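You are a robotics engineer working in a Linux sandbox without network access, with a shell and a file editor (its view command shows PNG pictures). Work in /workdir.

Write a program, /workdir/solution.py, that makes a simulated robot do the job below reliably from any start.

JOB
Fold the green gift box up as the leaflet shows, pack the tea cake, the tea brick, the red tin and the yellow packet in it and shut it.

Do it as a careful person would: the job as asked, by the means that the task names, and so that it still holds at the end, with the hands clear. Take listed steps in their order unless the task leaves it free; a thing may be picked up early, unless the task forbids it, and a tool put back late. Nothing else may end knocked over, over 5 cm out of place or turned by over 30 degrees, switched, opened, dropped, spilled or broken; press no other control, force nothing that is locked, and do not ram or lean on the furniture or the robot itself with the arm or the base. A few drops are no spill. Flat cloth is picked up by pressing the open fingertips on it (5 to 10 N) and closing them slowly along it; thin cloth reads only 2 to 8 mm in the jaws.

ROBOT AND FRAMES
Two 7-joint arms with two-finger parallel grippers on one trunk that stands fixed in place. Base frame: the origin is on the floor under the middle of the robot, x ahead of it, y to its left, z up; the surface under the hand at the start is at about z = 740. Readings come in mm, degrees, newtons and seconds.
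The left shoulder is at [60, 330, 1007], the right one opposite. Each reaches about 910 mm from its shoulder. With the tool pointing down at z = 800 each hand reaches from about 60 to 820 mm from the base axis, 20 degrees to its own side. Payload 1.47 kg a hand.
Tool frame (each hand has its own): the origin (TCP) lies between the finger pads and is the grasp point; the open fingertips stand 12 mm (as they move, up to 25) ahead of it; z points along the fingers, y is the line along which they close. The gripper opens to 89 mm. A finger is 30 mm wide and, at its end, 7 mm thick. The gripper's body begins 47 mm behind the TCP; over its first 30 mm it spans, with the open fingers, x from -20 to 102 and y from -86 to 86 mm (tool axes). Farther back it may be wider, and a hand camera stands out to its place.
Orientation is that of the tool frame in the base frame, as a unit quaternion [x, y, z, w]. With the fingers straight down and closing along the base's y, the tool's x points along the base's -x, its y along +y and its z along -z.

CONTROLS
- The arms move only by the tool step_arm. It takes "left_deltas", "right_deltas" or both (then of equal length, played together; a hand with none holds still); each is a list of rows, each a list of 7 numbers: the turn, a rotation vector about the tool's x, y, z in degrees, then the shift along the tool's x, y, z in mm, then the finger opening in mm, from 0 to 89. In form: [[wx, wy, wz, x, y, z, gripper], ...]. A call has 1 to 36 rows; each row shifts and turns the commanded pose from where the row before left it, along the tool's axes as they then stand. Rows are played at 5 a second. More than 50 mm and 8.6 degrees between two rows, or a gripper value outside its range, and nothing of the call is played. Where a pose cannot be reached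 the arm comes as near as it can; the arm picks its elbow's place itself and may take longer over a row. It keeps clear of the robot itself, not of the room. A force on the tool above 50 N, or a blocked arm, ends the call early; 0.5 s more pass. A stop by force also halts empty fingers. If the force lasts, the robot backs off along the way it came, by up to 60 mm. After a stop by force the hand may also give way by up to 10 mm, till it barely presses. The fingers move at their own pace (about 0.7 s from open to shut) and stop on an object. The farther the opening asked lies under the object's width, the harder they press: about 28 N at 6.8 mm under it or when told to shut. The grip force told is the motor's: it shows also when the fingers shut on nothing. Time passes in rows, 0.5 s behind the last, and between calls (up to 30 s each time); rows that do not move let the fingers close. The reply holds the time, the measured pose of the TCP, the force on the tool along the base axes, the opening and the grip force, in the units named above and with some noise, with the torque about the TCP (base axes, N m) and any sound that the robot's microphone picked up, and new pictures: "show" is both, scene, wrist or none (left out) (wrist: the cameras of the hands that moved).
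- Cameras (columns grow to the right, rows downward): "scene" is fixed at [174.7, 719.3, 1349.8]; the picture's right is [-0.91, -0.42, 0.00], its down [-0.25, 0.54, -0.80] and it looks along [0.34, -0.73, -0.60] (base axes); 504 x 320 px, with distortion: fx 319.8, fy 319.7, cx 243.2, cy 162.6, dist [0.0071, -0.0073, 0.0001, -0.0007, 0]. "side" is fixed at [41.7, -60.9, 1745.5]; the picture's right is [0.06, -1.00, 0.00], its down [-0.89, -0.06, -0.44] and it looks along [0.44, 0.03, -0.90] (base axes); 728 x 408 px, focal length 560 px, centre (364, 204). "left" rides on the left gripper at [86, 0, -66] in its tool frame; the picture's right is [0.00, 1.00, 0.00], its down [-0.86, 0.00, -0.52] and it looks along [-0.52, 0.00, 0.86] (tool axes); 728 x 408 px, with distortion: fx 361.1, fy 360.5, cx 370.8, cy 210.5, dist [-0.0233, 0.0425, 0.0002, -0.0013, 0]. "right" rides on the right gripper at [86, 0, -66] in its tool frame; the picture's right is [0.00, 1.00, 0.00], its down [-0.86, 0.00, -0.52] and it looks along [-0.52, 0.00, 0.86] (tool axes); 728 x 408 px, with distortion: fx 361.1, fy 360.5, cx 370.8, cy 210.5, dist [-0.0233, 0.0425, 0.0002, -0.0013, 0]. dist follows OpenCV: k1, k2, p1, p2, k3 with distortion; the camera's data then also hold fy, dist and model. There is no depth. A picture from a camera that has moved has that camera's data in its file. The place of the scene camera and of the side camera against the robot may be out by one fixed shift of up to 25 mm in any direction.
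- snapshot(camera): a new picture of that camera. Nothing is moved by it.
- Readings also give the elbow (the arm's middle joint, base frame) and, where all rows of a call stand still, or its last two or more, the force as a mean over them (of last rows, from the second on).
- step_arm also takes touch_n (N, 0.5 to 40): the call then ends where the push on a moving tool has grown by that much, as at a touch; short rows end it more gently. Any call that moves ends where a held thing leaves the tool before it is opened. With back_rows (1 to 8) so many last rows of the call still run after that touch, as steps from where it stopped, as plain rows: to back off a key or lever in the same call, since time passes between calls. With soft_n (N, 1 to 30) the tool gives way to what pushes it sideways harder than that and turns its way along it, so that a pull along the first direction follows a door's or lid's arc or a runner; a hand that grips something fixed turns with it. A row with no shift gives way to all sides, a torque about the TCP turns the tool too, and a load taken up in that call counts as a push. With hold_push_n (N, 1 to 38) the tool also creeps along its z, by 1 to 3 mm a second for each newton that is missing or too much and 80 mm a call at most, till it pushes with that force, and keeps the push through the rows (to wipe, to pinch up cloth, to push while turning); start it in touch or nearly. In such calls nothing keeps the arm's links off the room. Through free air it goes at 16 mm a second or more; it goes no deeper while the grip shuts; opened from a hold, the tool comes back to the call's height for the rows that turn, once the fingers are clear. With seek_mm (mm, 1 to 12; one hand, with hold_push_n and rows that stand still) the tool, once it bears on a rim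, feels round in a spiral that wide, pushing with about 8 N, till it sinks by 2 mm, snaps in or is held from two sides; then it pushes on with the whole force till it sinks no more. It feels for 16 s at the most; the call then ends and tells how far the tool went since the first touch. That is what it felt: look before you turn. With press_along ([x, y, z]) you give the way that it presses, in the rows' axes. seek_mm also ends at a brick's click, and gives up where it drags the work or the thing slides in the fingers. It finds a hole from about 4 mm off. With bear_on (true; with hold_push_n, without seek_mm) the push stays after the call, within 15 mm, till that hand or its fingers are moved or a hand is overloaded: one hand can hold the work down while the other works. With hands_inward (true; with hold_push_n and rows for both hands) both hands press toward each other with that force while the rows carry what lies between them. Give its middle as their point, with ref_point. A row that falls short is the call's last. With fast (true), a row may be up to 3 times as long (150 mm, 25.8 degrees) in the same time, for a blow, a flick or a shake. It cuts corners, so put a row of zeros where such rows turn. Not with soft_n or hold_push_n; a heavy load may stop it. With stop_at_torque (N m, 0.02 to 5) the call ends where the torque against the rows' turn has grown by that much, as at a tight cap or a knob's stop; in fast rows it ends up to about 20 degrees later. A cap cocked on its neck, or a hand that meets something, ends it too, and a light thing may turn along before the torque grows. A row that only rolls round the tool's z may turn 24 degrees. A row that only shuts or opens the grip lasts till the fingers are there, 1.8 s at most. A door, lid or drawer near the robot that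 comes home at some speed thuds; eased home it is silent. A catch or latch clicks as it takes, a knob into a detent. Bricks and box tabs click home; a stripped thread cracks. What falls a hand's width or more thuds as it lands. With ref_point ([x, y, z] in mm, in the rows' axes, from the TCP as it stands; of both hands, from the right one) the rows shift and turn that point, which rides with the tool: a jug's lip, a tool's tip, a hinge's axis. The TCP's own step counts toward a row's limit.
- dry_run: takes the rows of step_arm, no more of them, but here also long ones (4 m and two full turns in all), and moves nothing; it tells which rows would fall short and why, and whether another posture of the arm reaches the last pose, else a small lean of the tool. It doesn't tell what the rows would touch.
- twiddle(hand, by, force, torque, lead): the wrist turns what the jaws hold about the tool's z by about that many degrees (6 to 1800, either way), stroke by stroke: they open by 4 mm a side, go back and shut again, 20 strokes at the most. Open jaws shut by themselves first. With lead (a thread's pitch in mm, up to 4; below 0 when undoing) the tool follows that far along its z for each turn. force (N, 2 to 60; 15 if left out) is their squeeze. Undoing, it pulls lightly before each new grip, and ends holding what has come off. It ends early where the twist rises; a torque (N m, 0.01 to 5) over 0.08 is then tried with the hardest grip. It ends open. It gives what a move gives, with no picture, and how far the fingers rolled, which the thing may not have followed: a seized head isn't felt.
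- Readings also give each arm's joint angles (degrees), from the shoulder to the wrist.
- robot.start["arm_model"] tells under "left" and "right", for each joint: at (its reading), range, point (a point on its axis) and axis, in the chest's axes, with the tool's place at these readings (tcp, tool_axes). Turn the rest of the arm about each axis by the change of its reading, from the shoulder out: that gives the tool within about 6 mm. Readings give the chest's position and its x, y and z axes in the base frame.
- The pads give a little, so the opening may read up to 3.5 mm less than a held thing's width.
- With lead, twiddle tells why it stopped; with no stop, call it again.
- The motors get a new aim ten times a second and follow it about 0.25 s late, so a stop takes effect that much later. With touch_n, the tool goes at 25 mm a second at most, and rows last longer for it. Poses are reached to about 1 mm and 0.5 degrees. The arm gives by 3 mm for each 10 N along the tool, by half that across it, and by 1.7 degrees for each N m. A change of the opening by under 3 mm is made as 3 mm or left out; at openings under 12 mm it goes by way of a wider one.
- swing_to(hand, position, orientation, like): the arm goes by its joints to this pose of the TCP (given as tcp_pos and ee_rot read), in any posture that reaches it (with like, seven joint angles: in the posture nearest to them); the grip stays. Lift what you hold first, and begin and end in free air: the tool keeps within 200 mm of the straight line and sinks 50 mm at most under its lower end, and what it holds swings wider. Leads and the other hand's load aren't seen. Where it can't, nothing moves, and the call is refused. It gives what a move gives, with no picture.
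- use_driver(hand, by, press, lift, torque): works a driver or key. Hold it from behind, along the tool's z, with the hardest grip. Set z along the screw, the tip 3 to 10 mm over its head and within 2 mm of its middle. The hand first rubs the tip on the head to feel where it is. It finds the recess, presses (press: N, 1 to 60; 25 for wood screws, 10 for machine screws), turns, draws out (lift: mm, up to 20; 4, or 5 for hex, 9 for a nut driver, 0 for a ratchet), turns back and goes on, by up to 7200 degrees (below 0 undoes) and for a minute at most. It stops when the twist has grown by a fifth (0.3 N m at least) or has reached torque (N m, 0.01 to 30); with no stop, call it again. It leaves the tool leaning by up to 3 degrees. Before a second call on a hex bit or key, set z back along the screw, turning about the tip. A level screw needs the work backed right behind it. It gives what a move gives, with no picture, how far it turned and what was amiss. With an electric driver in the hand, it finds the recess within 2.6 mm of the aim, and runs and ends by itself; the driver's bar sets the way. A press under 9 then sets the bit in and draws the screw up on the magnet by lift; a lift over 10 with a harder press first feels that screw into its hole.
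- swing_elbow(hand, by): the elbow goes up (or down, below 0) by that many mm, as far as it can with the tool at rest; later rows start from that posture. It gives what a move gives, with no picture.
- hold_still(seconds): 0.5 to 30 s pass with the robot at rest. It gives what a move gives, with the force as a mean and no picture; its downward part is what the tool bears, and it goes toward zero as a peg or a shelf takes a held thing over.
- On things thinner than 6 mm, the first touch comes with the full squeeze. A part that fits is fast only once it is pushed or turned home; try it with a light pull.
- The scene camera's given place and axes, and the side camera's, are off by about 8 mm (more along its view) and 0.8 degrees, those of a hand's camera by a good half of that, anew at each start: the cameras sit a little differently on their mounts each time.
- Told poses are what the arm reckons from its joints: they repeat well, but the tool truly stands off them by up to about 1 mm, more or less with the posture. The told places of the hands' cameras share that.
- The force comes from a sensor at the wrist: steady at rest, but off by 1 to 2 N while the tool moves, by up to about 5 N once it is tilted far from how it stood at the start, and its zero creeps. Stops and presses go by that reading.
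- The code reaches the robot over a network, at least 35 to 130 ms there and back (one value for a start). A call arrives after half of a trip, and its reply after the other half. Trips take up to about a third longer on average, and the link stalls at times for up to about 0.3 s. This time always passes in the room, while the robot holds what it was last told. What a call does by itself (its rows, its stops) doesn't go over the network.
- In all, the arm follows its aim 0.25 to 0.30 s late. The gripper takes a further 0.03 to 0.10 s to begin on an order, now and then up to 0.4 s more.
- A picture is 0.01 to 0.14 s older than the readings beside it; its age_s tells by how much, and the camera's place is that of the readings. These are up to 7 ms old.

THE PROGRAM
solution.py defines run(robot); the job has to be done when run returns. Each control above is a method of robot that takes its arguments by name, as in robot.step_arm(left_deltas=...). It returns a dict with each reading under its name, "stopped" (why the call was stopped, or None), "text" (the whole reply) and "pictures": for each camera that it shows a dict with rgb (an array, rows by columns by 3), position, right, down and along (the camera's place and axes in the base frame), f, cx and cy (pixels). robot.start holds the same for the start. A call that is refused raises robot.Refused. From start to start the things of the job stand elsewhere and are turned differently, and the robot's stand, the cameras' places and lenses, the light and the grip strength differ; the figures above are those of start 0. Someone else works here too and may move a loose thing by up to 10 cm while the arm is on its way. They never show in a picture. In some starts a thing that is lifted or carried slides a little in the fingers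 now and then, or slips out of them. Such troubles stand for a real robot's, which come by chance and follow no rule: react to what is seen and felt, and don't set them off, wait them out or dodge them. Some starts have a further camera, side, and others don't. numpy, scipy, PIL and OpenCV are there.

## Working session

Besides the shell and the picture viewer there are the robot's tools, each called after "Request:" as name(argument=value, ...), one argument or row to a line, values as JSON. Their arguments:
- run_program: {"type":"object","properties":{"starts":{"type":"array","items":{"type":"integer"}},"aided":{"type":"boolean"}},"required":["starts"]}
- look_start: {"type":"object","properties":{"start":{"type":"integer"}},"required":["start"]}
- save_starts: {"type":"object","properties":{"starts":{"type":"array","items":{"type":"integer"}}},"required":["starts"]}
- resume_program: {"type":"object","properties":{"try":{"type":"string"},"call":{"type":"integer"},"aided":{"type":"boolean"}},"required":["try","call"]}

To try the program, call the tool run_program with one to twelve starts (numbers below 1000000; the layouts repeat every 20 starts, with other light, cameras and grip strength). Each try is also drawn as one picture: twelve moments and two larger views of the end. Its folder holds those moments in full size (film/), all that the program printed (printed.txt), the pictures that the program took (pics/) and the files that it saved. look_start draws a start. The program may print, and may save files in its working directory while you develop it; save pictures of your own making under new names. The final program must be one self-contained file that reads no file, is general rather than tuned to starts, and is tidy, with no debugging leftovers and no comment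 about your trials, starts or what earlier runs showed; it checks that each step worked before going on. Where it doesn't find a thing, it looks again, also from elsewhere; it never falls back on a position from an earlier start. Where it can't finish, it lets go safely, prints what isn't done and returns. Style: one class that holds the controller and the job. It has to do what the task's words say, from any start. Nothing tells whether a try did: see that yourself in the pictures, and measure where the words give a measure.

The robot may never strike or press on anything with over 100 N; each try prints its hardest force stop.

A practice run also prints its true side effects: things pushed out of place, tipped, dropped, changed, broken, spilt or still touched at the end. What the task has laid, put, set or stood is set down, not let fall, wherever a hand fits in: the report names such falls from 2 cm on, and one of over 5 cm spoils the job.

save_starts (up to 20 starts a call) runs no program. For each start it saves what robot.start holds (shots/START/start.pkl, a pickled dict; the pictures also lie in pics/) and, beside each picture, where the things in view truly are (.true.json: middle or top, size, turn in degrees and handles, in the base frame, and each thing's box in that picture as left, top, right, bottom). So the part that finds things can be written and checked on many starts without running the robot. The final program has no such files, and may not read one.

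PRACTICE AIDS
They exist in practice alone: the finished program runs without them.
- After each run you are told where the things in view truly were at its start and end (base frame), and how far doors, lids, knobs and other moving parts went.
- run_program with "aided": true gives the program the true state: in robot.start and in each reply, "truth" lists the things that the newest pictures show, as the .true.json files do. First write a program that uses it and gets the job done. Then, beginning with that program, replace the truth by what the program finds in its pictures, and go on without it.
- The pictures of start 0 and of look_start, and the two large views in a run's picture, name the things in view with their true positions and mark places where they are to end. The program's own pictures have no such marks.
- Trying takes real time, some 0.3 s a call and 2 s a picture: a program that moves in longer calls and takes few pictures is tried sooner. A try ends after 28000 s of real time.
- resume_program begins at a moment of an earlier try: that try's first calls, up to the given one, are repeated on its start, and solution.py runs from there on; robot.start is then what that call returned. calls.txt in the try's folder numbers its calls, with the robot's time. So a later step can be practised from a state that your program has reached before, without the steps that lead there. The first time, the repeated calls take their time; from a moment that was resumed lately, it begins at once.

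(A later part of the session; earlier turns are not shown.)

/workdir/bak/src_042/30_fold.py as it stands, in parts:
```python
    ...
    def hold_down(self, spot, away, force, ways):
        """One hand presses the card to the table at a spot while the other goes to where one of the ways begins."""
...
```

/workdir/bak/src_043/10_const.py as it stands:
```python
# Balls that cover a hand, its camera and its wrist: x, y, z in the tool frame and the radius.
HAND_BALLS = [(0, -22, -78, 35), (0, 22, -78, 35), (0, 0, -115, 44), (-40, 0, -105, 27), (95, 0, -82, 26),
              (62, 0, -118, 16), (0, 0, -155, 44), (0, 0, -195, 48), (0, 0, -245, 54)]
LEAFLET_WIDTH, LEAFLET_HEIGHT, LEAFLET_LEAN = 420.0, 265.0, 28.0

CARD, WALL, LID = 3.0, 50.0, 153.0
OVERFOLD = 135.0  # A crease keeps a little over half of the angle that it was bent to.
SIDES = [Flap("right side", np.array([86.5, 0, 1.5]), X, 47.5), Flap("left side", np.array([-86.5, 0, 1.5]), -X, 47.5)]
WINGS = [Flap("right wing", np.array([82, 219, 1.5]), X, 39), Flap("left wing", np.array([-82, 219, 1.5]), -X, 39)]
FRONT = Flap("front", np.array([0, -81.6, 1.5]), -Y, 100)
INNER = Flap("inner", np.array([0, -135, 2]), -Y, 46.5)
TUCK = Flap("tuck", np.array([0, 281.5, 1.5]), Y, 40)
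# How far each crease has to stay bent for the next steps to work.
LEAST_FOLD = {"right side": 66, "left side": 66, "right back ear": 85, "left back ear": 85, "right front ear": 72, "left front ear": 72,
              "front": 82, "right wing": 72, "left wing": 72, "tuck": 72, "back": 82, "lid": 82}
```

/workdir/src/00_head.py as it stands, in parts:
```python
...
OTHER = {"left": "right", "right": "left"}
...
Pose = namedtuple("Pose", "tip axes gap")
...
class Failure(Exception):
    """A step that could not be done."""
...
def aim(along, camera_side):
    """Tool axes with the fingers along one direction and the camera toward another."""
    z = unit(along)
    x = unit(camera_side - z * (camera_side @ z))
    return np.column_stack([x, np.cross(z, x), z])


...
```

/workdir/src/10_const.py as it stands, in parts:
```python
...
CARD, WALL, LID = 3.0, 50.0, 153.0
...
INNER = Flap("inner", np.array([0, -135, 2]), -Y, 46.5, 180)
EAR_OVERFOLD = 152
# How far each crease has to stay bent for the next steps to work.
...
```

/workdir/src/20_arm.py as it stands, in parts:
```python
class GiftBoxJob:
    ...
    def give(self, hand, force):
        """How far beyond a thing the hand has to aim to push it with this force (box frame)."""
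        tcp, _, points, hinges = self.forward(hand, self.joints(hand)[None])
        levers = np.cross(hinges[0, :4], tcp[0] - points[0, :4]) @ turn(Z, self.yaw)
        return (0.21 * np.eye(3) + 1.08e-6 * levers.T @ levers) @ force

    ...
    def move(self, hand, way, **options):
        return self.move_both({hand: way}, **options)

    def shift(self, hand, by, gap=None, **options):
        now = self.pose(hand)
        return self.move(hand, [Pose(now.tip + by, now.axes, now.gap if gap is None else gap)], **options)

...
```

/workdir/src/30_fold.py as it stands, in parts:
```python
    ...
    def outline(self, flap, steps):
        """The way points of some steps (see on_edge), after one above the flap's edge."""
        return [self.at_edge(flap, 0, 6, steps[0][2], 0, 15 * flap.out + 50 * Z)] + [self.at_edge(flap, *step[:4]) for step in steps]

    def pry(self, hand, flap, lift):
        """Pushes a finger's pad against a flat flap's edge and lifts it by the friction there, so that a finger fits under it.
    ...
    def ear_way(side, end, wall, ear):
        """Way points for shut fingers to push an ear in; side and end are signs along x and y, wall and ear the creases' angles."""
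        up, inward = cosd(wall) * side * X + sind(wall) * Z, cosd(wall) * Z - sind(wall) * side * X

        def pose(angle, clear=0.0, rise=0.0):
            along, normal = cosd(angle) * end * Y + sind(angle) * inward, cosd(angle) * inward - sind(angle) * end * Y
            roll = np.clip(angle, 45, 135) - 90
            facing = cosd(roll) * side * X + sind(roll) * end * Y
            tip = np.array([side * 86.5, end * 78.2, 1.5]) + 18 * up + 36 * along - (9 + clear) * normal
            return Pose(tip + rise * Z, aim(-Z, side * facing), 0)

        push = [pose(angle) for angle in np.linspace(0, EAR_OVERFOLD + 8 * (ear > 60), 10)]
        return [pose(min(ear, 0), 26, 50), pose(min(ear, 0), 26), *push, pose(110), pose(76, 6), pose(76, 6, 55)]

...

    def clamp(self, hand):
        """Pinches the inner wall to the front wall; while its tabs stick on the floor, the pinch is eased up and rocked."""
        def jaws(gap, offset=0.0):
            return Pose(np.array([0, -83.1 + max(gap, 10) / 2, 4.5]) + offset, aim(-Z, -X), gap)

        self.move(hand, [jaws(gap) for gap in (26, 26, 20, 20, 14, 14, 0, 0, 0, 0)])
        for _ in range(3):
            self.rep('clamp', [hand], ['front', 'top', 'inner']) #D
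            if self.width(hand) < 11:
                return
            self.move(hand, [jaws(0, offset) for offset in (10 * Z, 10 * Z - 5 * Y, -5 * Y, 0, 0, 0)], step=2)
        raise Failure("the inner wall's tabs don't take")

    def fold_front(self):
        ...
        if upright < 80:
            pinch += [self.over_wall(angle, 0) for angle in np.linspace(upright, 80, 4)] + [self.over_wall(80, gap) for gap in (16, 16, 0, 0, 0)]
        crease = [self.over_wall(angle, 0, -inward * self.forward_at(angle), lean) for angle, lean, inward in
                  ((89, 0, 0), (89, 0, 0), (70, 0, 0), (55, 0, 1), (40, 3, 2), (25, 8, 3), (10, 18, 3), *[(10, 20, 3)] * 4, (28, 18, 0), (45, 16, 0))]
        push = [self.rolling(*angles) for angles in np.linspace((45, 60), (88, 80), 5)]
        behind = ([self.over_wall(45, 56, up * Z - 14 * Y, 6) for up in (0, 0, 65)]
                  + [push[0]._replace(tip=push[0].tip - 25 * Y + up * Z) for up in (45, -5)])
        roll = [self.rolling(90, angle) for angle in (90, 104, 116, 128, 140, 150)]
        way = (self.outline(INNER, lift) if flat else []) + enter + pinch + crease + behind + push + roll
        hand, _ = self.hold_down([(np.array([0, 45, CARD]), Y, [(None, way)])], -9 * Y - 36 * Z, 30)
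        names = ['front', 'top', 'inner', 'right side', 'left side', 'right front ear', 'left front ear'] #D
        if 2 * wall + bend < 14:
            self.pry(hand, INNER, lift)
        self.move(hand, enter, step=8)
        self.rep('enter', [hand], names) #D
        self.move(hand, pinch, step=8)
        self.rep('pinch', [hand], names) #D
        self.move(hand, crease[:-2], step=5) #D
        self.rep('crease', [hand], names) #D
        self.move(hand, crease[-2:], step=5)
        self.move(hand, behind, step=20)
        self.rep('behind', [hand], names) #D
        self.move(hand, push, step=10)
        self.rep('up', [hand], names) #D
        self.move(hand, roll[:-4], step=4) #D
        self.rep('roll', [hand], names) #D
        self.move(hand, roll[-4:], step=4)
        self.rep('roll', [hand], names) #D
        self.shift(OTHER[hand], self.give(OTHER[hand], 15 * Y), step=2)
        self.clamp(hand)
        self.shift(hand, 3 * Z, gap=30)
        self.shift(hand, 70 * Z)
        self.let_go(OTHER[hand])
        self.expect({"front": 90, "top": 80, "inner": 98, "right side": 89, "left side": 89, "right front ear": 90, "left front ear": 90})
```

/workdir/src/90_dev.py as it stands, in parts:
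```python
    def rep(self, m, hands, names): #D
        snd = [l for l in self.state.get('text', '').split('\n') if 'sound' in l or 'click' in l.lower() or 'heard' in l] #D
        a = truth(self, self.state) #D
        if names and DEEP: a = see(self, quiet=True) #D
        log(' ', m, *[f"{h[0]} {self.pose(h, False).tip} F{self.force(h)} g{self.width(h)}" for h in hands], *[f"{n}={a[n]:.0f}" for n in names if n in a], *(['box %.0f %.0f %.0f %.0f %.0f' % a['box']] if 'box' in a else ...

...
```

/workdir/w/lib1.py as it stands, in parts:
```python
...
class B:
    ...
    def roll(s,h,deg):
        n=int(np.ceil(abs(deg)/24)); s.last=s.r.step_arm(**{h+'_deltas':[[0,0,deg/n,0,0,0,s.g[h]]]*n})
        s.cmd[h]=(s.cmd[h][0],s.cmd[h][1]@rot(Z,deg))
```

View /workdir/runs/054_start40/film.png

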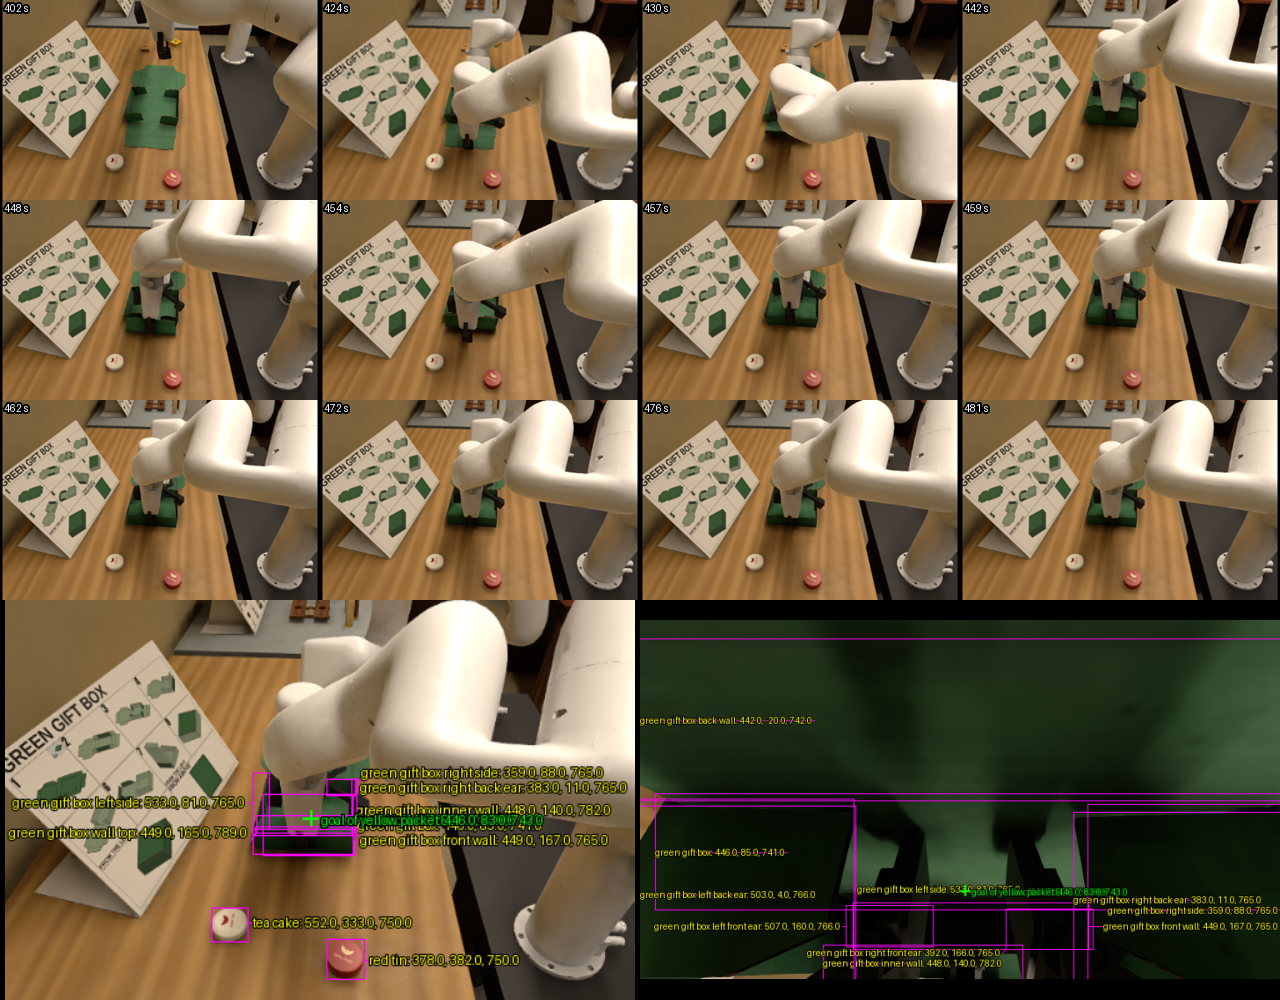

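```bash
cd /workdir; grep -v "hover\|pair\|plan" runs/044_start40/printed.txt | cut -c1-200 | tail -60; echo ======; grep -v "hover\|pair\|plan" runs/045_start40/printed.txt | cut -c1-220
```

```text
  preload l [101.2   0.7   3.5] F[13.2  1.8  6.8] g58.5 box 444 85 741 177 0
  preload l [100.8   0.7   3.5] F[15.6  2.3  6.4] g58.9 box 445 85 741 177 0
  first l [85.9 -0.1 38.3] F[13.8  1.4  6. ] g62.4 right side=41 box 446 86 741 177 0
  second l [44.7 -0.1 24.5] F[14.3 -5.6 21.6] g18.3 right side=147 box 446 86 741 177 0
  look mis 0.003 vs truth 0.0 -0.4 -0.2 vs last 3.4 1.5 -0.5 rs=87/93 rfe=0/-36 rbe=0/-36
  tea cake 0.71 [0. 1.] 
  tea brick 0.55 [-121. -115.] -7
  tea brick 0.25 [-13.   3.] -3
  red tin 0.70 [-2.  2.] 
  yellow packet 0.52 [ 2. -5.] -3
== raise the left side t=199 cpu=49
  press l [26.8 -1.3  9.5] F[ 3.6 -0.9 36.5] g65.1 box 446 86 741 177 0
  preload r [-104.4   -0.     1.9] F[-14.3   1.7   4.7] g58.5 box 446 86 741 177 0
  first r [-89.1   0.1  37.4] F[-13.2   1.2   6.2] g62.8 left side=42 box 445 86 741 177 0
  second r [-52.    0.5  27.1] F[-8.1  1.2 11. ] g17.9 left side=142 box 445 86 741 177 0
CUT [] stopped in row 3 (left hand): the held thing left the tool; the commanded pose is now the measured one
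  look mis 0.003 vs truth 0.1 -0.4 -0.1 vs last -0.4 -5.8 0.9 rs=86/93 ls=80/142 rfe=0/-36 lfe=0/-12 rbe=0/-36 lbe=0/-13
  tea cake 0.73 [0. 1.] 
  tea brick 0.54 [-121. -115.] -7
  tea brick 0.25 [-13.   3.] -3
  red tin 0.71 [-2.  2.] 
  yellow packet 0.54 [ 0. -3.] -3
== turn the back ears in t=259 cpu=56
  press l [   0.2 -105.1   10.5] F[ 1.   2.4 22.8] g62.0 box 445 86 741 177 0
Trouble: the box has moved.
  look mis 0.003 vs truth 0.1 -0.3 -0.1 vs last -10.5 0.9 -3.2 rs=88/93 ls=83/86 rfe=0/-36 lfe=0/-12 rbe=1/-36 lbe=-7/-12
  tea cake 0.70 [0. 1.] 
  tea brick 0.54 [-121. -115.] -7
  tea brick 0.22 [-13.   5.] -3
  red tin 0.70 [-2.  2.] 
  yellow packet 0.53 [ 0. -3.] 5
== turn the back ears in t=300 cpu=65
  press l [   0.6 -105.    10.5] F[ 1.   2.  22.5] g62.4 box 445 86 741 177 0
Trouble: the box has moved.
  look mis 0.003 vs truth 0.0 -0.1 -0.1 vs last -8.4 5.3 -2.5 rs=88/93 ls=82/86 rfe=0/-36 lfe=0/-12 rbe=0/-36 lbe=-9/-12
  tea cake 0.69 [0. 1.] 
  tea brick 0.54 [-121. -115.] -7
  tea brick 0.23 [-13.   5.] -3
  red tin 0.70 [-2.  2.] 
  yellow packet 0.52 [ 0. -3.] -3
== turn the back ears in t=342 cpu=73
  press l [   0.7 -104.6   10.7] F[ 0.9  1.9 21.7] g61.6 box 445 86 741 177 0
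Trouble: the box has moved.
  look mis 0.004 vs truth -0.1 -0.0 -0.1 vs last -10.9 -0.0 -3.1 rs=88/93 ls=83/86 rfe=0/-36 lfe=0/-12 rbe=-0/-36 lbe=-8/-12
  tea cake 0.72 [0. 1.] 
  tea brick 0.54 [-121. -115.] -7
  tea brick 0.31 [ 1. -3.] 1
  red tin 0.70 [-2.  2.] 
  yellow packet 0.54 [ 0. -3.] -3
== turn the back ears in t=382 cpu=80
  press l [   0.9 -104.8   10.6] F[ 1.1  0.9 22.3] g62.4 box 445 86 742 177 0
Trouble: the box has moved.
  look mis 0.003 vs truth -0.2 0.2 -0.1 vs last -10.6 0.0 -2.8 rs=88/93 ls=83/86 rfe=0/-36 lfe=0/-12 rbe=-0/-36 lbe=-8/-12
  tea cake 0.70 [0. 1.] 
  tea brick 0.54 [-121. -115.] -7
  tea brick 0.31 [ 1. -3.] 1
  red tin 0.70 [-2.  2.] 
  yellow packet 0.53 [ 0. -3.] 5
FAILED could not turn the back ears in
end t=423 cpu=88
======
== turn the back ears in t=259 cpu=1
  press l [   0.2 -104.1   10.4] F[ 1.   1.  21.9] g62.4 box 445 86 741 177 0
  over r [61.2 50.1 19.1] F[-1.  -0.1  0.2] g0.0 right back ear=160 box 446 86 742 177 0
  over r [-62.8  49.   21.1] F[0.4 0.7 0.5] g0.0 left back ear=154 box 446 86 742 177 0
  look mis 0.002 vs truth 0.2 0.8 0.3 vs last 0.8 1.0 0.4 rs=89/83 ls=78/77 rfe=-38/-36 lfe=-13/-12 rbe=95/94 lbe=92/154
  tea cake 0.72 [0. 2.] 
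  tea brick 0.55 [-120. -112.] -7
  tea brick 0.23 [-14.   8.] -3
  red tin 0.67 [-2.  4.] 
  yellow packet 0.52 [ 2. -4.] -3
== turn the front ears in t=326 cpu=9
  press r [  1.3 109.4   9.5] F[ 0.4 -1.6 18.6] g61.6 box 446 86 741 177 0
  over l [ 61.6 -50.6  19.4] F[-0.3 -0.8  0. ] g0.0 right front ear=157 box 446 86 741 177 0
  over l [-66.3 -50.1  23.6] F[ 0.5 -0.7 -0.1] g0.0 left front ear=158 box 446 86 741 177 0
  look mis 0.001 vs truth 0.1 0.2 0.3 vs last -0.1 -0.6 -0.0 rs=87/82 ls=74/74 rfe=91/93 lfe=92/93 rbe=95/94 lbe=91/90
  tea cake 0.73 [0. 2.] 
  tea brick 0.55 [-120. -112.] -7
  tea brick 0.25 [-12.   4.] -3
  red tin 0.69 [0. 2.] 
  yellow packet 0.53 [ 2. -4.] -3
== roll the front wall over t=402 cpu=18
  press r [ 1.5 45.4  9.2] F[ 1.9  5.7 33.8] g32.0 box 446 86 741 177 0
  preload l [   0.7 -149.9    2. ] F[ -2.1 -12.7   0.4] g58.1 box 446 86 741 177 0
  preload l [   0.8 -149.7    2.1] F[ -2.  -13.6  -0.2] g58.5 box 446 86 741 177 0
  preload l [   0.9 -149.6    1.7] F[ -0.9 -15.4   1.6] g58.9 box 446 86 741 178 0
  first l [   1.3 -128.8   49.1] F[ 0.3 -8.2  7.5] g57.7 inner=43 front=6 top=10 box 446 86 741 178 0
  second l [ -0.3 -85.   80.9] F[ 0.8 -2.3  1.1] g40.2 front=51 top=12 inner=43 right side=82 left side=74 right front ear=93 left front ear=93 box 446 86 741 178 0
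  outside l [   0.3 -209.3   32.7] F[0.1 0.2 0.3] g45.6 front=21 top=1 inner=21 right side=82 left side=74 right front ear=93 left front ear=93 box 446 86 741 178 0
  up l [ -0.7 -90.2  80.5] F[ 0.6 -1.1  0.6] g45.2 front=91 top=7 inner=32 right side=83 left side=74 right front ear=93 left front ear=93 box 446 86 741 178 0
  roll l [ -1.2 -64.   45.8] F[0.5 0.2 7.7] g48.8 front=86 top=11 inner=78 right side=83 left side=78 right front ear=93 left front ear=91 box 446 86 741 178 0
  roll l [ -2.7 -71.2  14.6] F[ 1.1 -9.  13.2] g38.6 front=90 top=7 inner=80 right side=82 left side=78 right front ear=93 left front ear=93 box 446 86 741 178 0
  clamp l [ -2.8 -75.7  12.6] F[-0.6 -0.3 11.8] g36.3 front=86 top=7 inner=90 right side=82 left side=79 right front ear=93 left front ear=91 box 446 86 741 178 0
CUT [] stopped in row 2 (left hand): the held thing left the tool; the commanded pose is now the measured one
  look mis 0.001 vs truth 1.2 0.5 -0.6 vs last 0.1 -2.7 0.1 front=42/51 top=68/2 inner=105/49 rs=85/83 ls=80/79 rfe=90/92 lfe=90/92 rbe=95/94 lbe=91/90
  tea cake 0.71 [0. 2.] 
  tea brick 0.54 [-120. -112.] -7
  tea brick 0.25 [ 0. -4.] 1
  red tin 0.64 [-2.  4.] 
  yellow packet 0.58 [0. 2.] -3
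== roll the front wall over t=479 cpu=39
  press r [ 1.  44.8  9.2] F[ 2.   6.7 34.8] g32.8 box 445 83 741 178 0
  outside l [  -1.1 -105.9   14.6] F[ 5.3 -6.  22.3] g17.6 front=-0 top=0 inner=146 right side=83 left side=79 right front ear=92 left front ear=92 box 446 84 741 178 0
CUT [] stopped in row 4 (left hand): the held thing left the tool; the commanded pose is now the measured one
  up l [ -0.2 -65.2  25.5] F[ 0.5 -0.3  1.4] g35.5 front=22 top=6 inner=148 right side=83 left side=79 right front ear=92 left front ear=92 box 446 84 741 178 0
  roll l [ -0.2 -65.2  25.5] F[ 0.5 -0.3  1.4] g35.5 front=22 top=6 inner=148 right side=83 left side=79 right front ear=92 left front ear=92 box 446 84 741 178 0
  roll l [ -0.5 -67.2  10.1] F[ 0.9 -1.   4.7] g31.2 front=16 top=20 inner=155 right side=83 left side=79 right front ear=92 left front ear=92 box 446 84 741 178 0
  clamp l [ -0.3 -77.5   5.5] F[-0.6  1.4  2.2] g0.0 front=9 top=15 inner=154 right side=83 left side=79 right front ear=92 left front ear=92 box 445 84 741 178 0
  look mis 0.001 vs truth 1.1 0.6 -0.4 vs last -0.1 5.1 0.2 front=4/15 top=18/7 inner=90/91 rs=85/83 ls=80/79 rfe=91/92 lfe=90/92 rbe=94/94 lbe=91/90
  tea cake 0.70 [0. 2.] 
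  tea brick 0.54 [-120. -112.] -7
  tea brick 0.25 [ 0. -2.] 1
  red tin 0.71 [-2. -2.] 
  yellow packet 0.58 [0. 2.] -3
== roll the front wall over t=546 cpu=62
  press r [ 1.5 44.7  9.3] F[ 2.   5.  34.4] g31.6 box 445 88 741 178 0
  outside l [  -0.6 -170.6   35. ] F[0.2 0.2 0. ] g45.6 front=15 top=7 inner=91 right side=83 left side=79 right front ear=92 left front ear=92 box 446 88 741 178 0
  up l [ -0.7 -65.6  36.5] F[-0.4 -0.4  1.2] g37.1 front=31 top=11 inner=131 right side=83 left side=79 right front ear=92 left front ear=92 box 446 88 741 178 0
  roll l [ -0.7 -65.6  36.5] F[-0.4 -0.4  1.2] g37.1 front=31 top=11 inner=131 right side=83 left side=79 right front ear=92 left front ear=92 box 446 88 741 178 0
  roll l [ -0.9 -68.2  11.7] F[ 1.  -0.7  3.5] g30.8 front=15 top=18 inner=154 right side=83 left side=79 right front ear=92 left front ear=92 box 446 88 741 178 0
  clamp l [ -0.9 -77.8   7.4] F[-1.2  0.1  1.9] g0.0 front=12 top=13 inner=154 right side=83 left side=79 right front ear=92 left front ear=92 box 446 88 741 178 0
  look mis 0.001 vs truth 0.7 0.8 -0.3 vs last -0.4 0.2 0.0 front=4/14 top=-2/8 inner=111/92 rs=84/83 ls=80/79 rfe=93/92 lfe=90/92 rbe=94/94 lbe=90/90
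  tea cake 0.68 [0. 2.] 
  tea brick 0.54 [-120. -112.] -7
  tea brick 0.26 [ 0. -2.] 1
  red tin 0.65 [0. 4.] 
  yellow packet 0.57 [ 0. -2.] 5
== roll the front wall over t=616 cpu=83
  press r [ 2.3 44.2  9.2] F[ 1.8  5.  34.1] g32.4 box 445 88 741 178 0
  outside l [   0.7 -170.6   34.2] F[-0.   0.3  0.2] g45.6 front=14 top=8 inner=92 right side=83 left side=79 right front ear=92 left front ear=92 box 445 88 741 178 0
  up l [ -0.8 -64.4  35. ] F[-0.5 -0.5  1. ] g37.1 front=29 top=11 inner=133 right side=83 left side=79 right front ear=92 left front ear=92 box 445 88 741 178 0
  roll l [ -0.8 -64.4  35. ] F[-0.5 -0.5  1. ] g37.1 front=29 top=11 inner=133 right side=83 left side=79 right front ear=92 left front ear=92 box 445 88 741 178 0
  roll l [ -0.1 -68.3  11.1] F[-0.7 -0.5  3.7] g30.4 front=14 top=19 inner=154 right side=83 left side=79 right front ear=92 left front ear=92 box 445 89 741 178 0
  clamp l [ -0.1 -77.8   7.1] F[-0.3  1.1  1.6] g0.0 front=11 top=14 inner=154 right side=83 left side=79 right front ear=92 left front ear=92 box 445 89 741 178 0
  look mis 0.001 vs truth 0.7 0.9 0.2 vs last -4.0 0.1 -0.4 front=3/14 top=3/8 inner=107/92 rs=83/82 ls=80/79 rfe=94/92 lfe=92/92 rbe=93/92 lbe=90/90
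  tea cake 0.75 [0. 2.] 
  tea brick 0.54 [-120. -112.] -7
  tea brick 0.27 [ 0. -2.] 1
  red tin 0.71 [-2.  0.] 
  yellow packet 0.57 [ 0. -2.] 5
FAILED could not roll the front wall over
end t=687 cpu=105
```

```bash
cd /workdir; python3 - <<'E'
p='src/30_fold.py'; s=open(p).read()
s=s.replace("np.linspace(0, EAR_OVERFOLD + 8 * (ear > 60), 10)","np.linspace(0, EAR_OVERFOLD[end] + 8 * (ear > 60), 10)")
s=s.replace('''    def clamp(self, hand):''','''    def squaring_way(self):
        """Way points for shut fingers to push both sides upright, which lean out after their ears were turned."""
        over = self.corners[:, 2].max() + 20
        return [Pose(np.array([side * x, -45, z]), aim(-Z, -X), 0) for side in (1, -1)
                for x, z in ((130, over), (130, 38), (112, 38), (105, 38), (105, 38), (105, 38), (120, 38), (120, over))]

    def clamp(self, hand):''')
old=s[s.index("        way = (self.outline(INNER, lift) if flat else [])"):s.index("        self.move(hand, enter, step=8)")]
s=s.replace(old,"""        square, pried = self.squaring_way(), self.outline(INNER, lift) if flat else []
        way = square + pried + enter + pinch + crease + behind + push + roll
        hand, _ = self.hold_down([(np.array([0, 45, CARD]), Y, [(None, way)])], -9 * Y - 36 * Z, 30)
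        names = ['front', 'top', 'inner', 'right side', 'left side', 'right front ear', 'left front ear'] #D
        self.move(hand, square + (pried or enter)[:1], step=25)
        self.rep('square', [hand], names) #D
        if 2 * wall + bend < 14:
            self.pry(hand, INNER, lift)
""")
old=s[s.index("        self.move(hand, roll[:-4], step=4) #D"):s.index("        self.shift(OTHER[hand], self.give(OTHER[hand], 15 * Y)")]
s=s.replace(old,"""        rolled = self.move(hand, roll, step=4, touch_n=12)
        self.rep('roll', [hand], names) #D
        if not rolled:
            raise Failure("the inner wall catches on the ears")
""")
open(p,'w').write(s)
p='src/10_const.py'; s=open(p).read()
s=s.replace("EAR_OVERFOLD = 152","EAR_OVERFOLD = {1: 152, -1: 145}")
open(p,'w').write(s)
E
cd w; python3 res.py 045 402 "b.fold_front(); b.look(['front','top','inner'],['right side'],['left side']); b.folded('front') and b.work()"
```

```text
045_start40 call 176
```

Request:
resume_program(
  try="045_start40",
  call=176,
  aided=true,
)

```text
start 40: the program ran to its end; ended at 1171 s after 360 calls; force stops 0; side effects: none; picture: runs/055_start40/film.png
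truly, at the start (base frame, mm): green gift box middle [443.0, 84.0, 741.0], turned -177.0 degrees; tea cake middle [552.0, 333.0, 750.0], turned -88.0 degrees; green gift box inside top [444.0, 83.0, 743.0], turned -177.0 degrees; tea brick middle [517.0, -395.0, 749.0], turned 95.0 degrees; red tin middle [378.0, 382.0, 750.0], turned 154.0 degrees; yellow packet middle [354.0, -461.0, 750.0], turned 141.0 degrees; green gift box wall top middle [437.0, 216.0, 741.0], turned to -0.0 degrees (shut 90.0, open 0.0); green gift box front wall middle [438.0, 189.0, 741.0], turned to -0.0 degrees (shut 90.0, open 0.0); green gift box left front ear middle [548.0, 197.0, 741.0], turned to -0.0 degrees (shut 90.0, open 0.0); green gift box inner wall middle [436.0, 243.0, 741.0], turned to 0.0 degrees (shut 90.0, open 0.0); green gift box left side middle [554.0, 90.0, 741.0], turned to 0.0 degrees (shut 90.0, open 0.0); green gift box lid flap middle [458.0, -216.0, 741.0], turned to 0.0 degrees (shut 90.0, open 0.0); green gift box lid middle [453.0, -121.0, 741.0], turned to 0.0 degrees (shut 90.0, open 0.0); green gift box right lid wing middle [354.0, -129.0, 741.0], turned to 0.0 degrees (shut 90.0, open 0.0); green gift box right front ear middle [328.0, 186.0, 741.0], turned to -0.0 degrees (shut 90.0, open 0.0); green gift box left lid wing middle [554.0, -119.0, 741.0], turned to 0.0 degrees (shut 90.0, open 0.0)
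truly, at the end (base frame, mm): green gift box middle [455.0, 86.0, 741.0], turned 177.0 degrees; tea cake middle [493.0, 117.0, 753.0], turned -48.0 degrees; green gift box inside top [455.0, 85.0, 743.0], turned 177.0 degrees; tea brick middle [422.0, 116.0, 752.0], turned 87.0 degrees; red tin middle [490.0, 47.0, 753.0], turned -48.0 degrees; yellow packet middle [416.0, 52.0, 753.0], turned 87.0 degrees; green gift box lid flap middle [440.0, -183.0, 817.0], turned to 85.3 degrees (shut 90.0, open 0.0); green gift box wall top middle [459.0, 165.0, 789.0], turned to 86.4 degrees (shut 90.0, open 0.0); green gift box right lid wing middle [361.0, -107.0, 795.0], turned to 86.9 degrees (shut 90.0, open 0.0); green gift box left lid wing middle [527.0, -116.0, 795.0], turned to 85.6 degrees (shut 90.0, open 0.0); green gift box right side middle [369.0, 91.0, 765.0], turned to 90.1 degrees (shut 90.0, open 0.0); green gift box lid middle [444.0, -114.0, 777.0], turned to -0.5 degrees (shut 90.0, open 0.0); green gift box inner wall middle [459.0, 161.0, 766.0], turned to 92.7 degrees (shut 90.0, open 0.0); green gift box front wall middle [459.0, 168.0, 765.0], turned to 89.4 degrees (shut 90.0, open 0.0); green gift box right front ear middle [402.0, 168.0, 765.0], turned to 89.6 degrees (shut 90.0, open 0.0); green gift box right back ear middle [391.0, 13.0, 765.0], turned to 93.5 degrees (shut 90.0, open 0.0)
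truly, parts that move: green gift box wall top turns from 90 (shut) to 0 (open) degrees: -0 at the start, -0 to 97.6 on the way, 86.4 at the end; green gift box front wall turns from 90 (shut) to 0 (open) degrees: -0 at the start, -0 to 90.6 on the way, 89.4 at the end; green gift box left front ear turns from 90 (shut) to 0 (open) degrees: -0 at the start, -0 to 93.2 on the way, 89.6 at the end; green gift box inner wall turns from 90 (shut) to 0 (open) degrees: 0 at the start, 0 to 108.9 on the way, 92.7 at the end; green gift box left side turns from 90 (shut) to 0 (open) degrees: 0 at the start, 0 to 90.2 on the way, 89.1 at the end; green gift box lid flap turns from 90 (shut) to 0 (open) degrees: 0 at the start, 0 to 143.3 on the way, 85.3 at the end; green gift box lid turns from 90 (shut) to 0 (open) degrees: 0 at the start, -1.2 to 7.2 on the way, -0.5 at the end; green gift box right lid wing turns from 90 (shut) to 0 (open) degrees: 0 at the start, 0 to 146.3 on the way, 86.9 at the end
nt=87/90 top=48/78 inner=30/101 tuck=88/85 rs=85/90 ls=91/89 rfe=90/90 lfe=90/90 rbe=103/94 lbe=92/90 rw=85/87 lw=87/86
== shut the lid t=977 cpu=118
pair 28 ('left', 22, 22, 107, 0, 0, 1)
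  hover mis 0.003 vs truth 2.0 -3.8 0.3 vs last 1.7 -3.1 0.4
  press l [  0.1 -85.6  49.2] F[ 1.4 -0.  19.4] g37.1 box 455 86 741 177 0 heard: click, click
  pinch r [-82.8 213.   19.5] F[ 0.5 -1.5 -0.2] g2.7 l [ -0.  -85.8  48.9] F[ 0.9  0.  18.6] g37.1 lid=0 tuck=85 box 455 86 741 177 0
  lift r [-84.2 134.6 125.8] F[ 2.6  3.6 -1.7] g3.1 l [ -0.4 -86.9  48.7] F[ 0.7 -1.4 17.2] g36.7 lid=7 tuck=85 box 456 86 743 177 1
  free r [-83.2 189.  138.2] F[ 0.7  0.3 -0.7] g30.0 l [ -0.5 -86.7  48.7] F[ 0.4 -1.3 16.7] g36.7 lid=-1 tuck=85 box 456 86 741 177 0
  push r [ 1.1 -9.7 95.8] F[0.1 0.  0. ] g35.9 back=17 box 456 87 741 178 0
  tuck r [  1.7 -18.9  72.2] F[-0.1 -0.1  0.1] g35.9 l [ -0.1 -86.9  50.7] F[ 1.6 -4.2 19.2] g37.4 back=17 box 456 87 741 178 0
  press r [  0.8 -21.5  56.8] F[0. 0. 0.] g35.9 back=17 box 456 86 741 177 0
  look mis 0.014 vs truth -4.7 -168.8 2.8 vs last -3.9 -168.1 2.9 front=81/89 top=55/86 inner=40/93 back=54/17 lid=132/-0 tuck=88/85 rs=88/90 ls=97/89 rfe=94/90 lfe=91/90 rbe=103/94 lbe=92/90 rw=87/87 lw=88/86
== shut the lid t=1059 cpu=132
pair 28 ('left', 22, 24, 73, 0, 0, 0)
  hover mis 0.066 vs truth 2.2 -164.4 2.5 vs last 6.9 4.4 -0.3
  press l [  5.  -88.4  35.9] F[-0.2 -0.   0. ] g35.5 box 456 86 741 177 0
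Trouble: the box is not under the hand as it should be.
  look mis 0.004 vs truth -5.6 -170.6 1.5 vs last -2.0 -1.8 -1.4 front=8/89 top=3/86 inner=-2/93 back=63/17 lid=130/-0 tuck=115/85 rs=85/90 ls=111/89 rfe=2/90 lfe=105/90 rbe=14/94 lbe=9/90 rw=89/87 lw=36/86
== shut the lid t=1100 cpu=169
pair 28 ('left', 22, 22, 73, 0, 0, 0)
  hover mis 0.009 vs truth 1.9 -204.0 -1.3 vs last 7.5 -33.4 -2.8
Trouble: the box has moved.
  look mis 0.006 vs truth -6.1 -171.2 0.5 vs last -0.4 -0.7 -1.0 front=9/89 top=5/86 inner=-4/93 back=65/17 lid=124/-0 tuck=115/85 rs=87/90 ls=110/89 rfe=-1/90 lfe=105/90 rbe=15/94 lbe=9/90 rw=89/87 lw=40/86
== shut the lid t=1148 cpu=176
pair 27 ('left', 22, 23, 107, 0, 0, 1)
  hover mis 0.008 vs truth -0.5 -202.3 -3.0 vs last 5.6 -31.1 -3.5
Trouble: the box has moved.
  look mis 0.005 vs truth -6.4 -171.7 0.7 vs last -0.3 -0.5 0.2 front=9/89 top=5/86 inner=-5/93 back=63/17 lid=130/-0 tuck=115/85 rs=87/90 ls=110/89 rfe=-0/90 lfe=106/90 rbe=17/94 lbe=9/90 rw=89/87 lw=39/86
FAILED could not shut the lid
end t=1171 cpu=182
```

```bash
cd /workdir; cut -c1-230 runs/055_start40/printed.txt | head -120
```

```text
pair 26 ('right', 22, 24, 41, 0, 1, 0)
  hover mis 0.001 vs truth -0.0 -1.1 -0.1 vs last -0.1 -1.3 -0.4
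  press r [ 0.9 44.8  9.4] F[ 1.2  6.1 33.9] g32.4 box 446 86 741 177 0
  hover mis 0.000 vs truth -1.5 1.3 0.3 vs last -1.6 1.0 0.1
  square l [  -0.  -169.4   54.8] F[-0.2 -0.5 -0.3] g56.2 front=0 top=1 inner=-0 right side=89 left side=86 right front ear=93 left front ear=93 box 446 86 741 177 0
  preload l [   0.7 -150.4    2.3] F[ -2.  -11.5   0.2] g58.5 box 446 86 741 177 0
  preload l [   0.8 -150.     2.4] F[ -1.7 -13.2   0.2] g58.5 box 446 86 741 177 0
  preload l [   0.8 -149.7    1.8] F[ -1.3 -15.2   0. ] g58.9 box 446 86 741 178 0
  first l [   4.2 -125.5   44.9] F[-0.1 -2.7 -0.1] g56.9 inner=42 front=8 top=10 box 446 86 741 178 0
   laden [-0.5 -2.4  0.5] [-0.3  0.1  0.1]
  enter l [ -0.4 -86.3  42.6] F[-0.4 -3.8  1.7] g46.8 front=58 top=5 inner=26 right side=89 left side=86 right front ear=93 left front ear=93 box 446 86 741 178 0
  pinch l [  0.2 -89.9  47.6] F[ 0.7 -0.2  0.1] g3.1 front=79 top=5 inner=8 right side=89 left side=86 right front ear=93 left front ear=93 box 446 86 741 178 0
  crease l [  -0.1 -127.9   12.3] F[ 3.7 -5.8  6.2] g3.9 front=12 top=78 inner=22 right side=89 left side=86 right front ear=93 left front ear=93 box 446 86 741 178 0
  behind l [   0.7 -169.1   57.5] F[-0.2 -0.2  0.2] g55.8 front=38 top=40 inner=16 right side=89 left side=86 right front ear=93 left front ear=93 box 446 86 741 178 0
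  up l [ -0.2 -86.4  58.5] F[ 0.5 -1.4  1.8] g55.8 front=82 top=58 inner=27 right side=89 left side=86 right front ear=93 left front ear=93 box 446 86 741 178 0
  roll l [ -0.9 -67.2  11.6] F[-0.7  0.4  4.5] g30.8 front=90 top=98 inner=50 right side=90 left side=90 right front ear=91 left front ear=92 box 446 86 741 178 0
  clamp l [ -0.7 -73.6   8.3] F[-0.   4.6  9.2] g18.3 front=89 top=79 inner=89 box 446 86 741 178 0
  clamp l [  0.7 -77.9   8.5] F[ 3.4 -0.6 10.1] g9.8 front=90 top=71 inner=109 box 445 86 741 178 0
  look mis 0.001 vs truth -0.1 0.6 -0.2 vs last -1.1 0.4 0.6 front=88/90 top=63/76 inner=27/103 rs=86/90 ls=91/90 rfe=90/90 lfe=90/90 rbe=95/94 lbe=91/90
== raise the lid's right wing t=500 cpu=26
pair 26 ('right', 22, 24, 41, 0, 1, 0)
  hover mis 0.000 vs truth 0.8 -0.4 -0.4 vs last 0.8 -1.0 -0.3
  press r [-30.9 218.9   8.3] F[-1.9  1.8 31.4] g64.4 box 445 86 742 178 0
  hover mis 0.001 vs truth 3.6 -0.5 -1.0 vs last 3.6 -1.2 -0.9
  preload l [ 95.5 220.7   3.9] F[13.8  4.   5.6] g49.1 box 445 86 742 178 0
  preload l [ 95.4 220.8   3.8] F[14.5  3.5  6.2] g49.5 box 445 86 742 178 0
  first l [ 72.1 214.1  30.9] F[-0.2 -0.   0.1] g51.1 right wing=0 box 448 87 742 177 0
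   laden [ 0.5 -0.1 -0.1] [ 0.1  0.  -0.1]
  preload l [ 93.6 220.2   3.8] F[12.   3.1  6.2] g49.5 box 448 87 742 177 0
  preload l [ 93.4 220.3   3.7] F[14.5  2.6  6.7] g49.9 box 448 87 742 177 0
  preload l [ 93.  220.2   3.8] F[16.   2.4  5.8] g50.3 box 448 87 742 177 0
  first l [ 69.2 214.   31.7] F[ 0.4  0.  -0.5] g51.1 right wing=0 box 451 87 742 177 0
   laden [ 0.2 -0.3 -0.5] [ 0.4  0.2 -0.2]
  preload l [ 92.4 220.    3.9] F[10.   3.6  4.8] g49.1 box 450 87 742 177 0
  preload l [ 91.7 220.2   3.7] F[14.7  2.8  5.5] g49.9 box 450 87 742 177 0
  preload l [ 91.8 220.2   3.5] F[18.4  0.1  7.9] g49.9 box 450 87 742 177 0
  first l [ 78.3 219.2  31.5] F[16.3  0.8  6.3] g53.8 right wing=39 box 454 87 742 177 0
   laden [16.1  0.7  6.9] [ 0.3  0.4 -0.1]
  bend l [ 53.6 220.6  25.8] F[5.9 1.3 1.2] g17.9 right wing=126 box 454 87 742 177 0
  bend l [ 51.1 220.4  25.1] F[5.3 1.4 1.8] g17.9 right wing=132 box 454 87 742 177 0
  bend l [ 49.4 220.1  23.9] F[5.2 1.1 1.7] g17.9 right wing=136 box 454 87 742 177 0
  bend l [ 47.3 220.2  22.4] F[4.7 0.7 2.2] g17.6 right wing=142 box 454 87 742 177 0
  second l [ 45.9 219.8  21. ] F[3.9 0.6 1.8] g17.6 right wing=146 box 454 87 742 177 0
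  look mis 0.001 vs truth 1.1 1.0 -0.3 vs last 10.1 1.4 -1.2 front=88/90 top=59/78 inner=26/101 rs=88/90 ls=91/89 rfe=90/90 lfe=90/90 rbe=95/94 lbe=91/90 rw=88/87
== raise the lid's left wing t=611 cpu=36
pair 28 ('left', 24, 24, 41, 0, 1, 0)
  hover mis 0.005 vs truth 2.1 -1.3 -0.5 vs last 1.0 -2.3 -0.2
  press l [ 31.3 216.6  10.1] F[ 4.4 -2.6 37.3] g65.5 box 454 87 742 177 0
  hover mis 0.001 vs truth 0.7 0.1 -0.4 vs last -0.3 -0.9 -0.0
  preload r [-95.6 218.    2.1] F[-12.9   0.1   4.9] g49.1 box 454 87 742 177 0
  preload r [-95.2 218.    1.9] F[-16.8  -0.7   1.7] g49.5 box 454 87 742 177 0
  first r [-82.5 218.   31.7] F[-13.6   0.4   7.3] g53.4 left wing=43 box 454 87 742 177 0
   laden [-13.6   0.3   7. ] [ 0.1 -0.1  0.2]
  bend r [-56.8 218.5  25.6] F[-5.   1.2  1. ] g17.9 left wing=128 box 454 87 742 177 0
  bend r [-55.2 218.7  25.2] F[-4.3  0.4  1.9] g17.9 left wing=131 box 454 87 742 177 0
  bend r [-53.7 218.6  23.8] F[-4.1  0.7  2.1] g17.9 left wing=135 box 454 87 742 177 0
  bend r [-51.9 218.5  22.6] F[-4.   0.5  1.9] g17.9 left wing=140 box 454 87 742 177 0
  second r [-50.8 218.5  21.5] F[-4.   0.6  2.4] g17.9 left wing=143 box 454 87 742 177 0
  look mis 0.001 vs truth 0.8 0.7 -0.1 vs last -0.3 -1.3 0.2 front=88/90 top=57/78 inner=28/101 rs=85/90 ls=91/89 rfe=90/90 lfe=90/90 rbe=95/94 lbe=91/90 rw=88/87 lw=86/143
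== raise the lid's tuck t=684 cpu=48
pair 25 ('left', 22, 25, 40, 0, 1, 0)
  hover mis 0.002 vs truth 1.5 -0.1 0.4 vs last 0.7 -0.9 0.5
  press l [  1.2 167.8   9.8] F[ 1.4 -5.1 36.1] g65.5 box 454 86 742 177 0
  hover mis 0.002 vs truth -0.0 2.3 -0.1 vs last -0.8 1.5 -0.0
  preload r [ -0.9 295.    2.3] F[-2.6 14.3  1.9] g50.7 box 454 86 742 177 0
  first r [  0.3 280.   34.6] F[ 0.3 12.   8.1] g54.2 tuck=47 box 454 87 742 177 0
   laden [ 0.3 12.3  8.4] [-0.1  0.1 -0.1]
  bend r [ -0.1 255.5  28. ] F[-1.   3.6  1.1] g17.6 tuck=128 box 454 87 742 177 0
  bend r [ -0.1 253.4  27. ] F[-0.8  2.8  1.4] g17.6 tuck=132 box 454 87 742 177 0
  bend r [ -0.1 252.1  25.7] F[-0.7  2.6  1.8] g17.6 tuck=135 box 454 87 742 177 0
  bend r [  0.1 250.5  23.8] F[-1.7  1.4  2.4] g17.2 tuck=140 box 454 87 742 177 0
  second r [  0.6 249.5  22.5] F[-1.3  1.1  2.6] g17.2 tuck=143 box 454 87 742 177 0
  look mis 0.001 vs truth -0.3 0.9 0.1 vs last -0.0 0.2 0.2 front=89/90 top=51/78 inner=28/101 tuck=88/85 rs=87/90 ls=91/89 rfe=90/90 lfe=90/90 rbe=96/94 lbe=91/90 rw=87/87 lw=86/86
  tea brick 0.27 [-12.  -2.] -3
  red tin 0.60 [-2.  6.] 
== pack the tea cake t=754 cpu=60
  grip l [ -84.7 -248.4    3. ] F[ 0.   0.  -0.3] g55.0 box 455 86 742 177 0
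  down l [-36.  -30.9   3.6] F[-0.2  0.2 -0.1] g55.0 box 455 86 741 177 0
  look mis 0.001 vs truth 0.5 -0.2 -0.1 vs last 0.8 -1.1 -0.2 front=87/90 top=52/78 inner=28/101 tuck=89/85 rs=84/90 ls=91/89 rfe=90/90 lfe=90/90 rbe=99/94 lbe=91/90 rw=87/87 lw=86/86
  tea brick 0.25 [-12.  -2.] -3
  red tin 0.65 [-2.  6.] 
== pack the tea brick t=793 cpu=70
  grip r [-87.6 475.1   4.2] F[ 0.2 -0.1 -0.4] g42.1 box 455 86 741 177 0
  down r [ 35.5 -30.2   5.7] F[-0.   0.3  0. ] g42.1 box 455 86 741 177 0
  look mis 0.001 vs truth 0.8 -0.2 -0.3 vs last 0.3 0.0 -0.2 front=87/90 top=52/78 inner=28/101 tuck=89/85 rs=83/90 ls=91/89 rfe=90/90 lfe=90/90 rbe=99/94 lbe=91/90 rw=88/87 lw=86/86
== pack the red tin t=845 cpu=82
  grip l [  94.8 -290.3    2.8] F[ 0.5  0.1 -0.1] g52.3 box 455 86 741 177 0
  down l [-36.5  37.2   7. ] F[0.4 0.1 0.5] g52.3 box 455 86 741 177 0
  look mis 0.001 vs truth -0.6 -0.3 0.3 vs last -1.4 -0.1 0.6 front=87/90 top=54/78 inner=25/101 tuck=89/85 rs=85/90 ls=91/89 rfe=90/90 lfe=90/90 rbe=101/94 lbe=91/90 rw=86/87 lw=87/86
== pack the yellow packet t=887 cpu=92
  grip r [ 73.5 551.1   3.3] F[ 0.1 -0.3 -0.2] g44.9 box 455 86 741 177 0
Trouble: the yellow packet is not between the fingers.
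  look mis 0.001 vs truth -0.0 0.2 0.0 vs last 0.6 0.4 -0.2 front=87/90 top=49/78 inner=27/101 tuck=89/85 rs=88/90 ls=91/89 rfe=90/90 lfe=90/90 rbe=102/94 lbe=91/90 rw=85/87 lw=86/86
== pack the yellow packet t=920 cpu=101
plan right 8 False 0
  grip r [167.5 551.8   3.3] F[ 0.1  0.4 -0.2] g49.5 box 455 86 741 177 0
  down r [37.7 37.9  9. ] F[ 0.3  0.3 -0.3] g49.5 box 455 86 741 177 0
  look mis 0.001 vs truth 0.3 -0.7 -0.1 vs last 0.3 -0.9 -0.1 front=87/90 top=48/78 inner=30/101 tuck=88/85 rs=85/90 ls=91/89 rfe=90/90 lfe=90/90 rbe=103/94 lbe=92/90 rw=85/87 lw=87/86
== shut the lid t=977 cpu=118
pair 28 ('left', 22, 22, 107, 0, 0, 1)
  hover mis 0.003 vs truth 2.0 -3.8 0.3 vs last 1.7 -3.1 0.4
  press l [  0.1 -85.6  49.2] F[ 1.4 -0.  19.4] g37.1 box 455 86 741 177 0 heard: click, click
  pinch r [-82.8 213.   19.5] F[ 0.5 -1.5 -0.2] g2.7 l [ -0.  -85.8  48.9] F[ 0.9  0.  18.6] g37.1 lid=0 tuck=85 box 455 86 741 177 0
  lift r [-84.2 134.6 125.8] F[ 2.6  3.6 -1.7] g3.1 l [ -0.4 -86.9  48.7] F[ 0.7 -1.4 17.2] g36.7 lid=7 tuck=85 box 456 86 743 177 1
  free r [-83.2 189.  138.2] F[ 0.7  0.3 -0.7] g30.0 l [ -0.5 -86.7  48.7] F[ 0.4 -1.3 16.7] g36.7 lid=-1 tuck=85 box 456 86 741 177 0
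  push r [ 1.1 -9.7 95.8] F[0.1 0.  0. ] g35.9 back=17 box 456 87 741 178 0
  tuck r [  1.7 -18.9  72.2] F[-0.1 -0.1  0.1] g35.9 l [ -0.1 -86.9  50.7] F[ 1.6 -4.2 19.2] g37.4 back=17 box 456 87 741 178 0
  press r [  0.8 -21.5  56.8] F[0. 0. 0.] g35.9 back=17 box 456 86 741 177 0
  look mis 0.014 vs truth -4.7 -168.8 2.8 vs last -3.9 -168.1 2.9 front=81/89 top=55/86 inner=40/93 back=54/17 lid=132/-0 tuck=88/85 rs=88/90 ls=97/89 rfe=94/90 lfe=91/90 rbe=103/94 lbe=92/90 rw=87/87 lw=88/86
== shut the lid t=1059 cpu=132
pair 28 ('left', 22, 24, 73, 0, 0, 0)
  hover mis 0.066 vs truth 2.2 -164.4 2.5 vs last 6.9 4.4 -0.3
  press l [  5.  -88.4  35.9] F[-0.2 -0.   0. ] g35.5 box 456 86 741 177 0
Trouble: the box is not under the hand as it should be.
  look mis 0.004 vs truth -5.6 -170.6 1.5 vs last -2.0 -1.8 -1.4 front=8/89 top=3/86 inner=-2/93 back=63/17 lid=130/-0 tuck=115/85 rs=85/90 ls=111/89 rfe=2/90 lfe=105/90 rbe=14/94 lbe=9/90 rw=89/87 lw=36/86
== shut the lid t=1100 cpu=169
pair 28 ('left', 22, 22, 73, 0, 0, 0)
  hover mis 0.009 vs truth 1.9 -204.0 -1.3 vs last 7.5 -33.4 -2.8
Trouble: the box has moved.
  look mis 0.006 vs truth -6.1 -171.2 0.5 vs last -0.4 -0.7 -1.0 front=9/89 top=5/86 inner=-4/93 back=65/17 lid=124/-0 tuck=115/85 rs=87/90 ls=110/89 rfe=-1/90 lfe=105/90 rbe=15/94 lbe=9/90 rw=89/87 lw=40/86
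```

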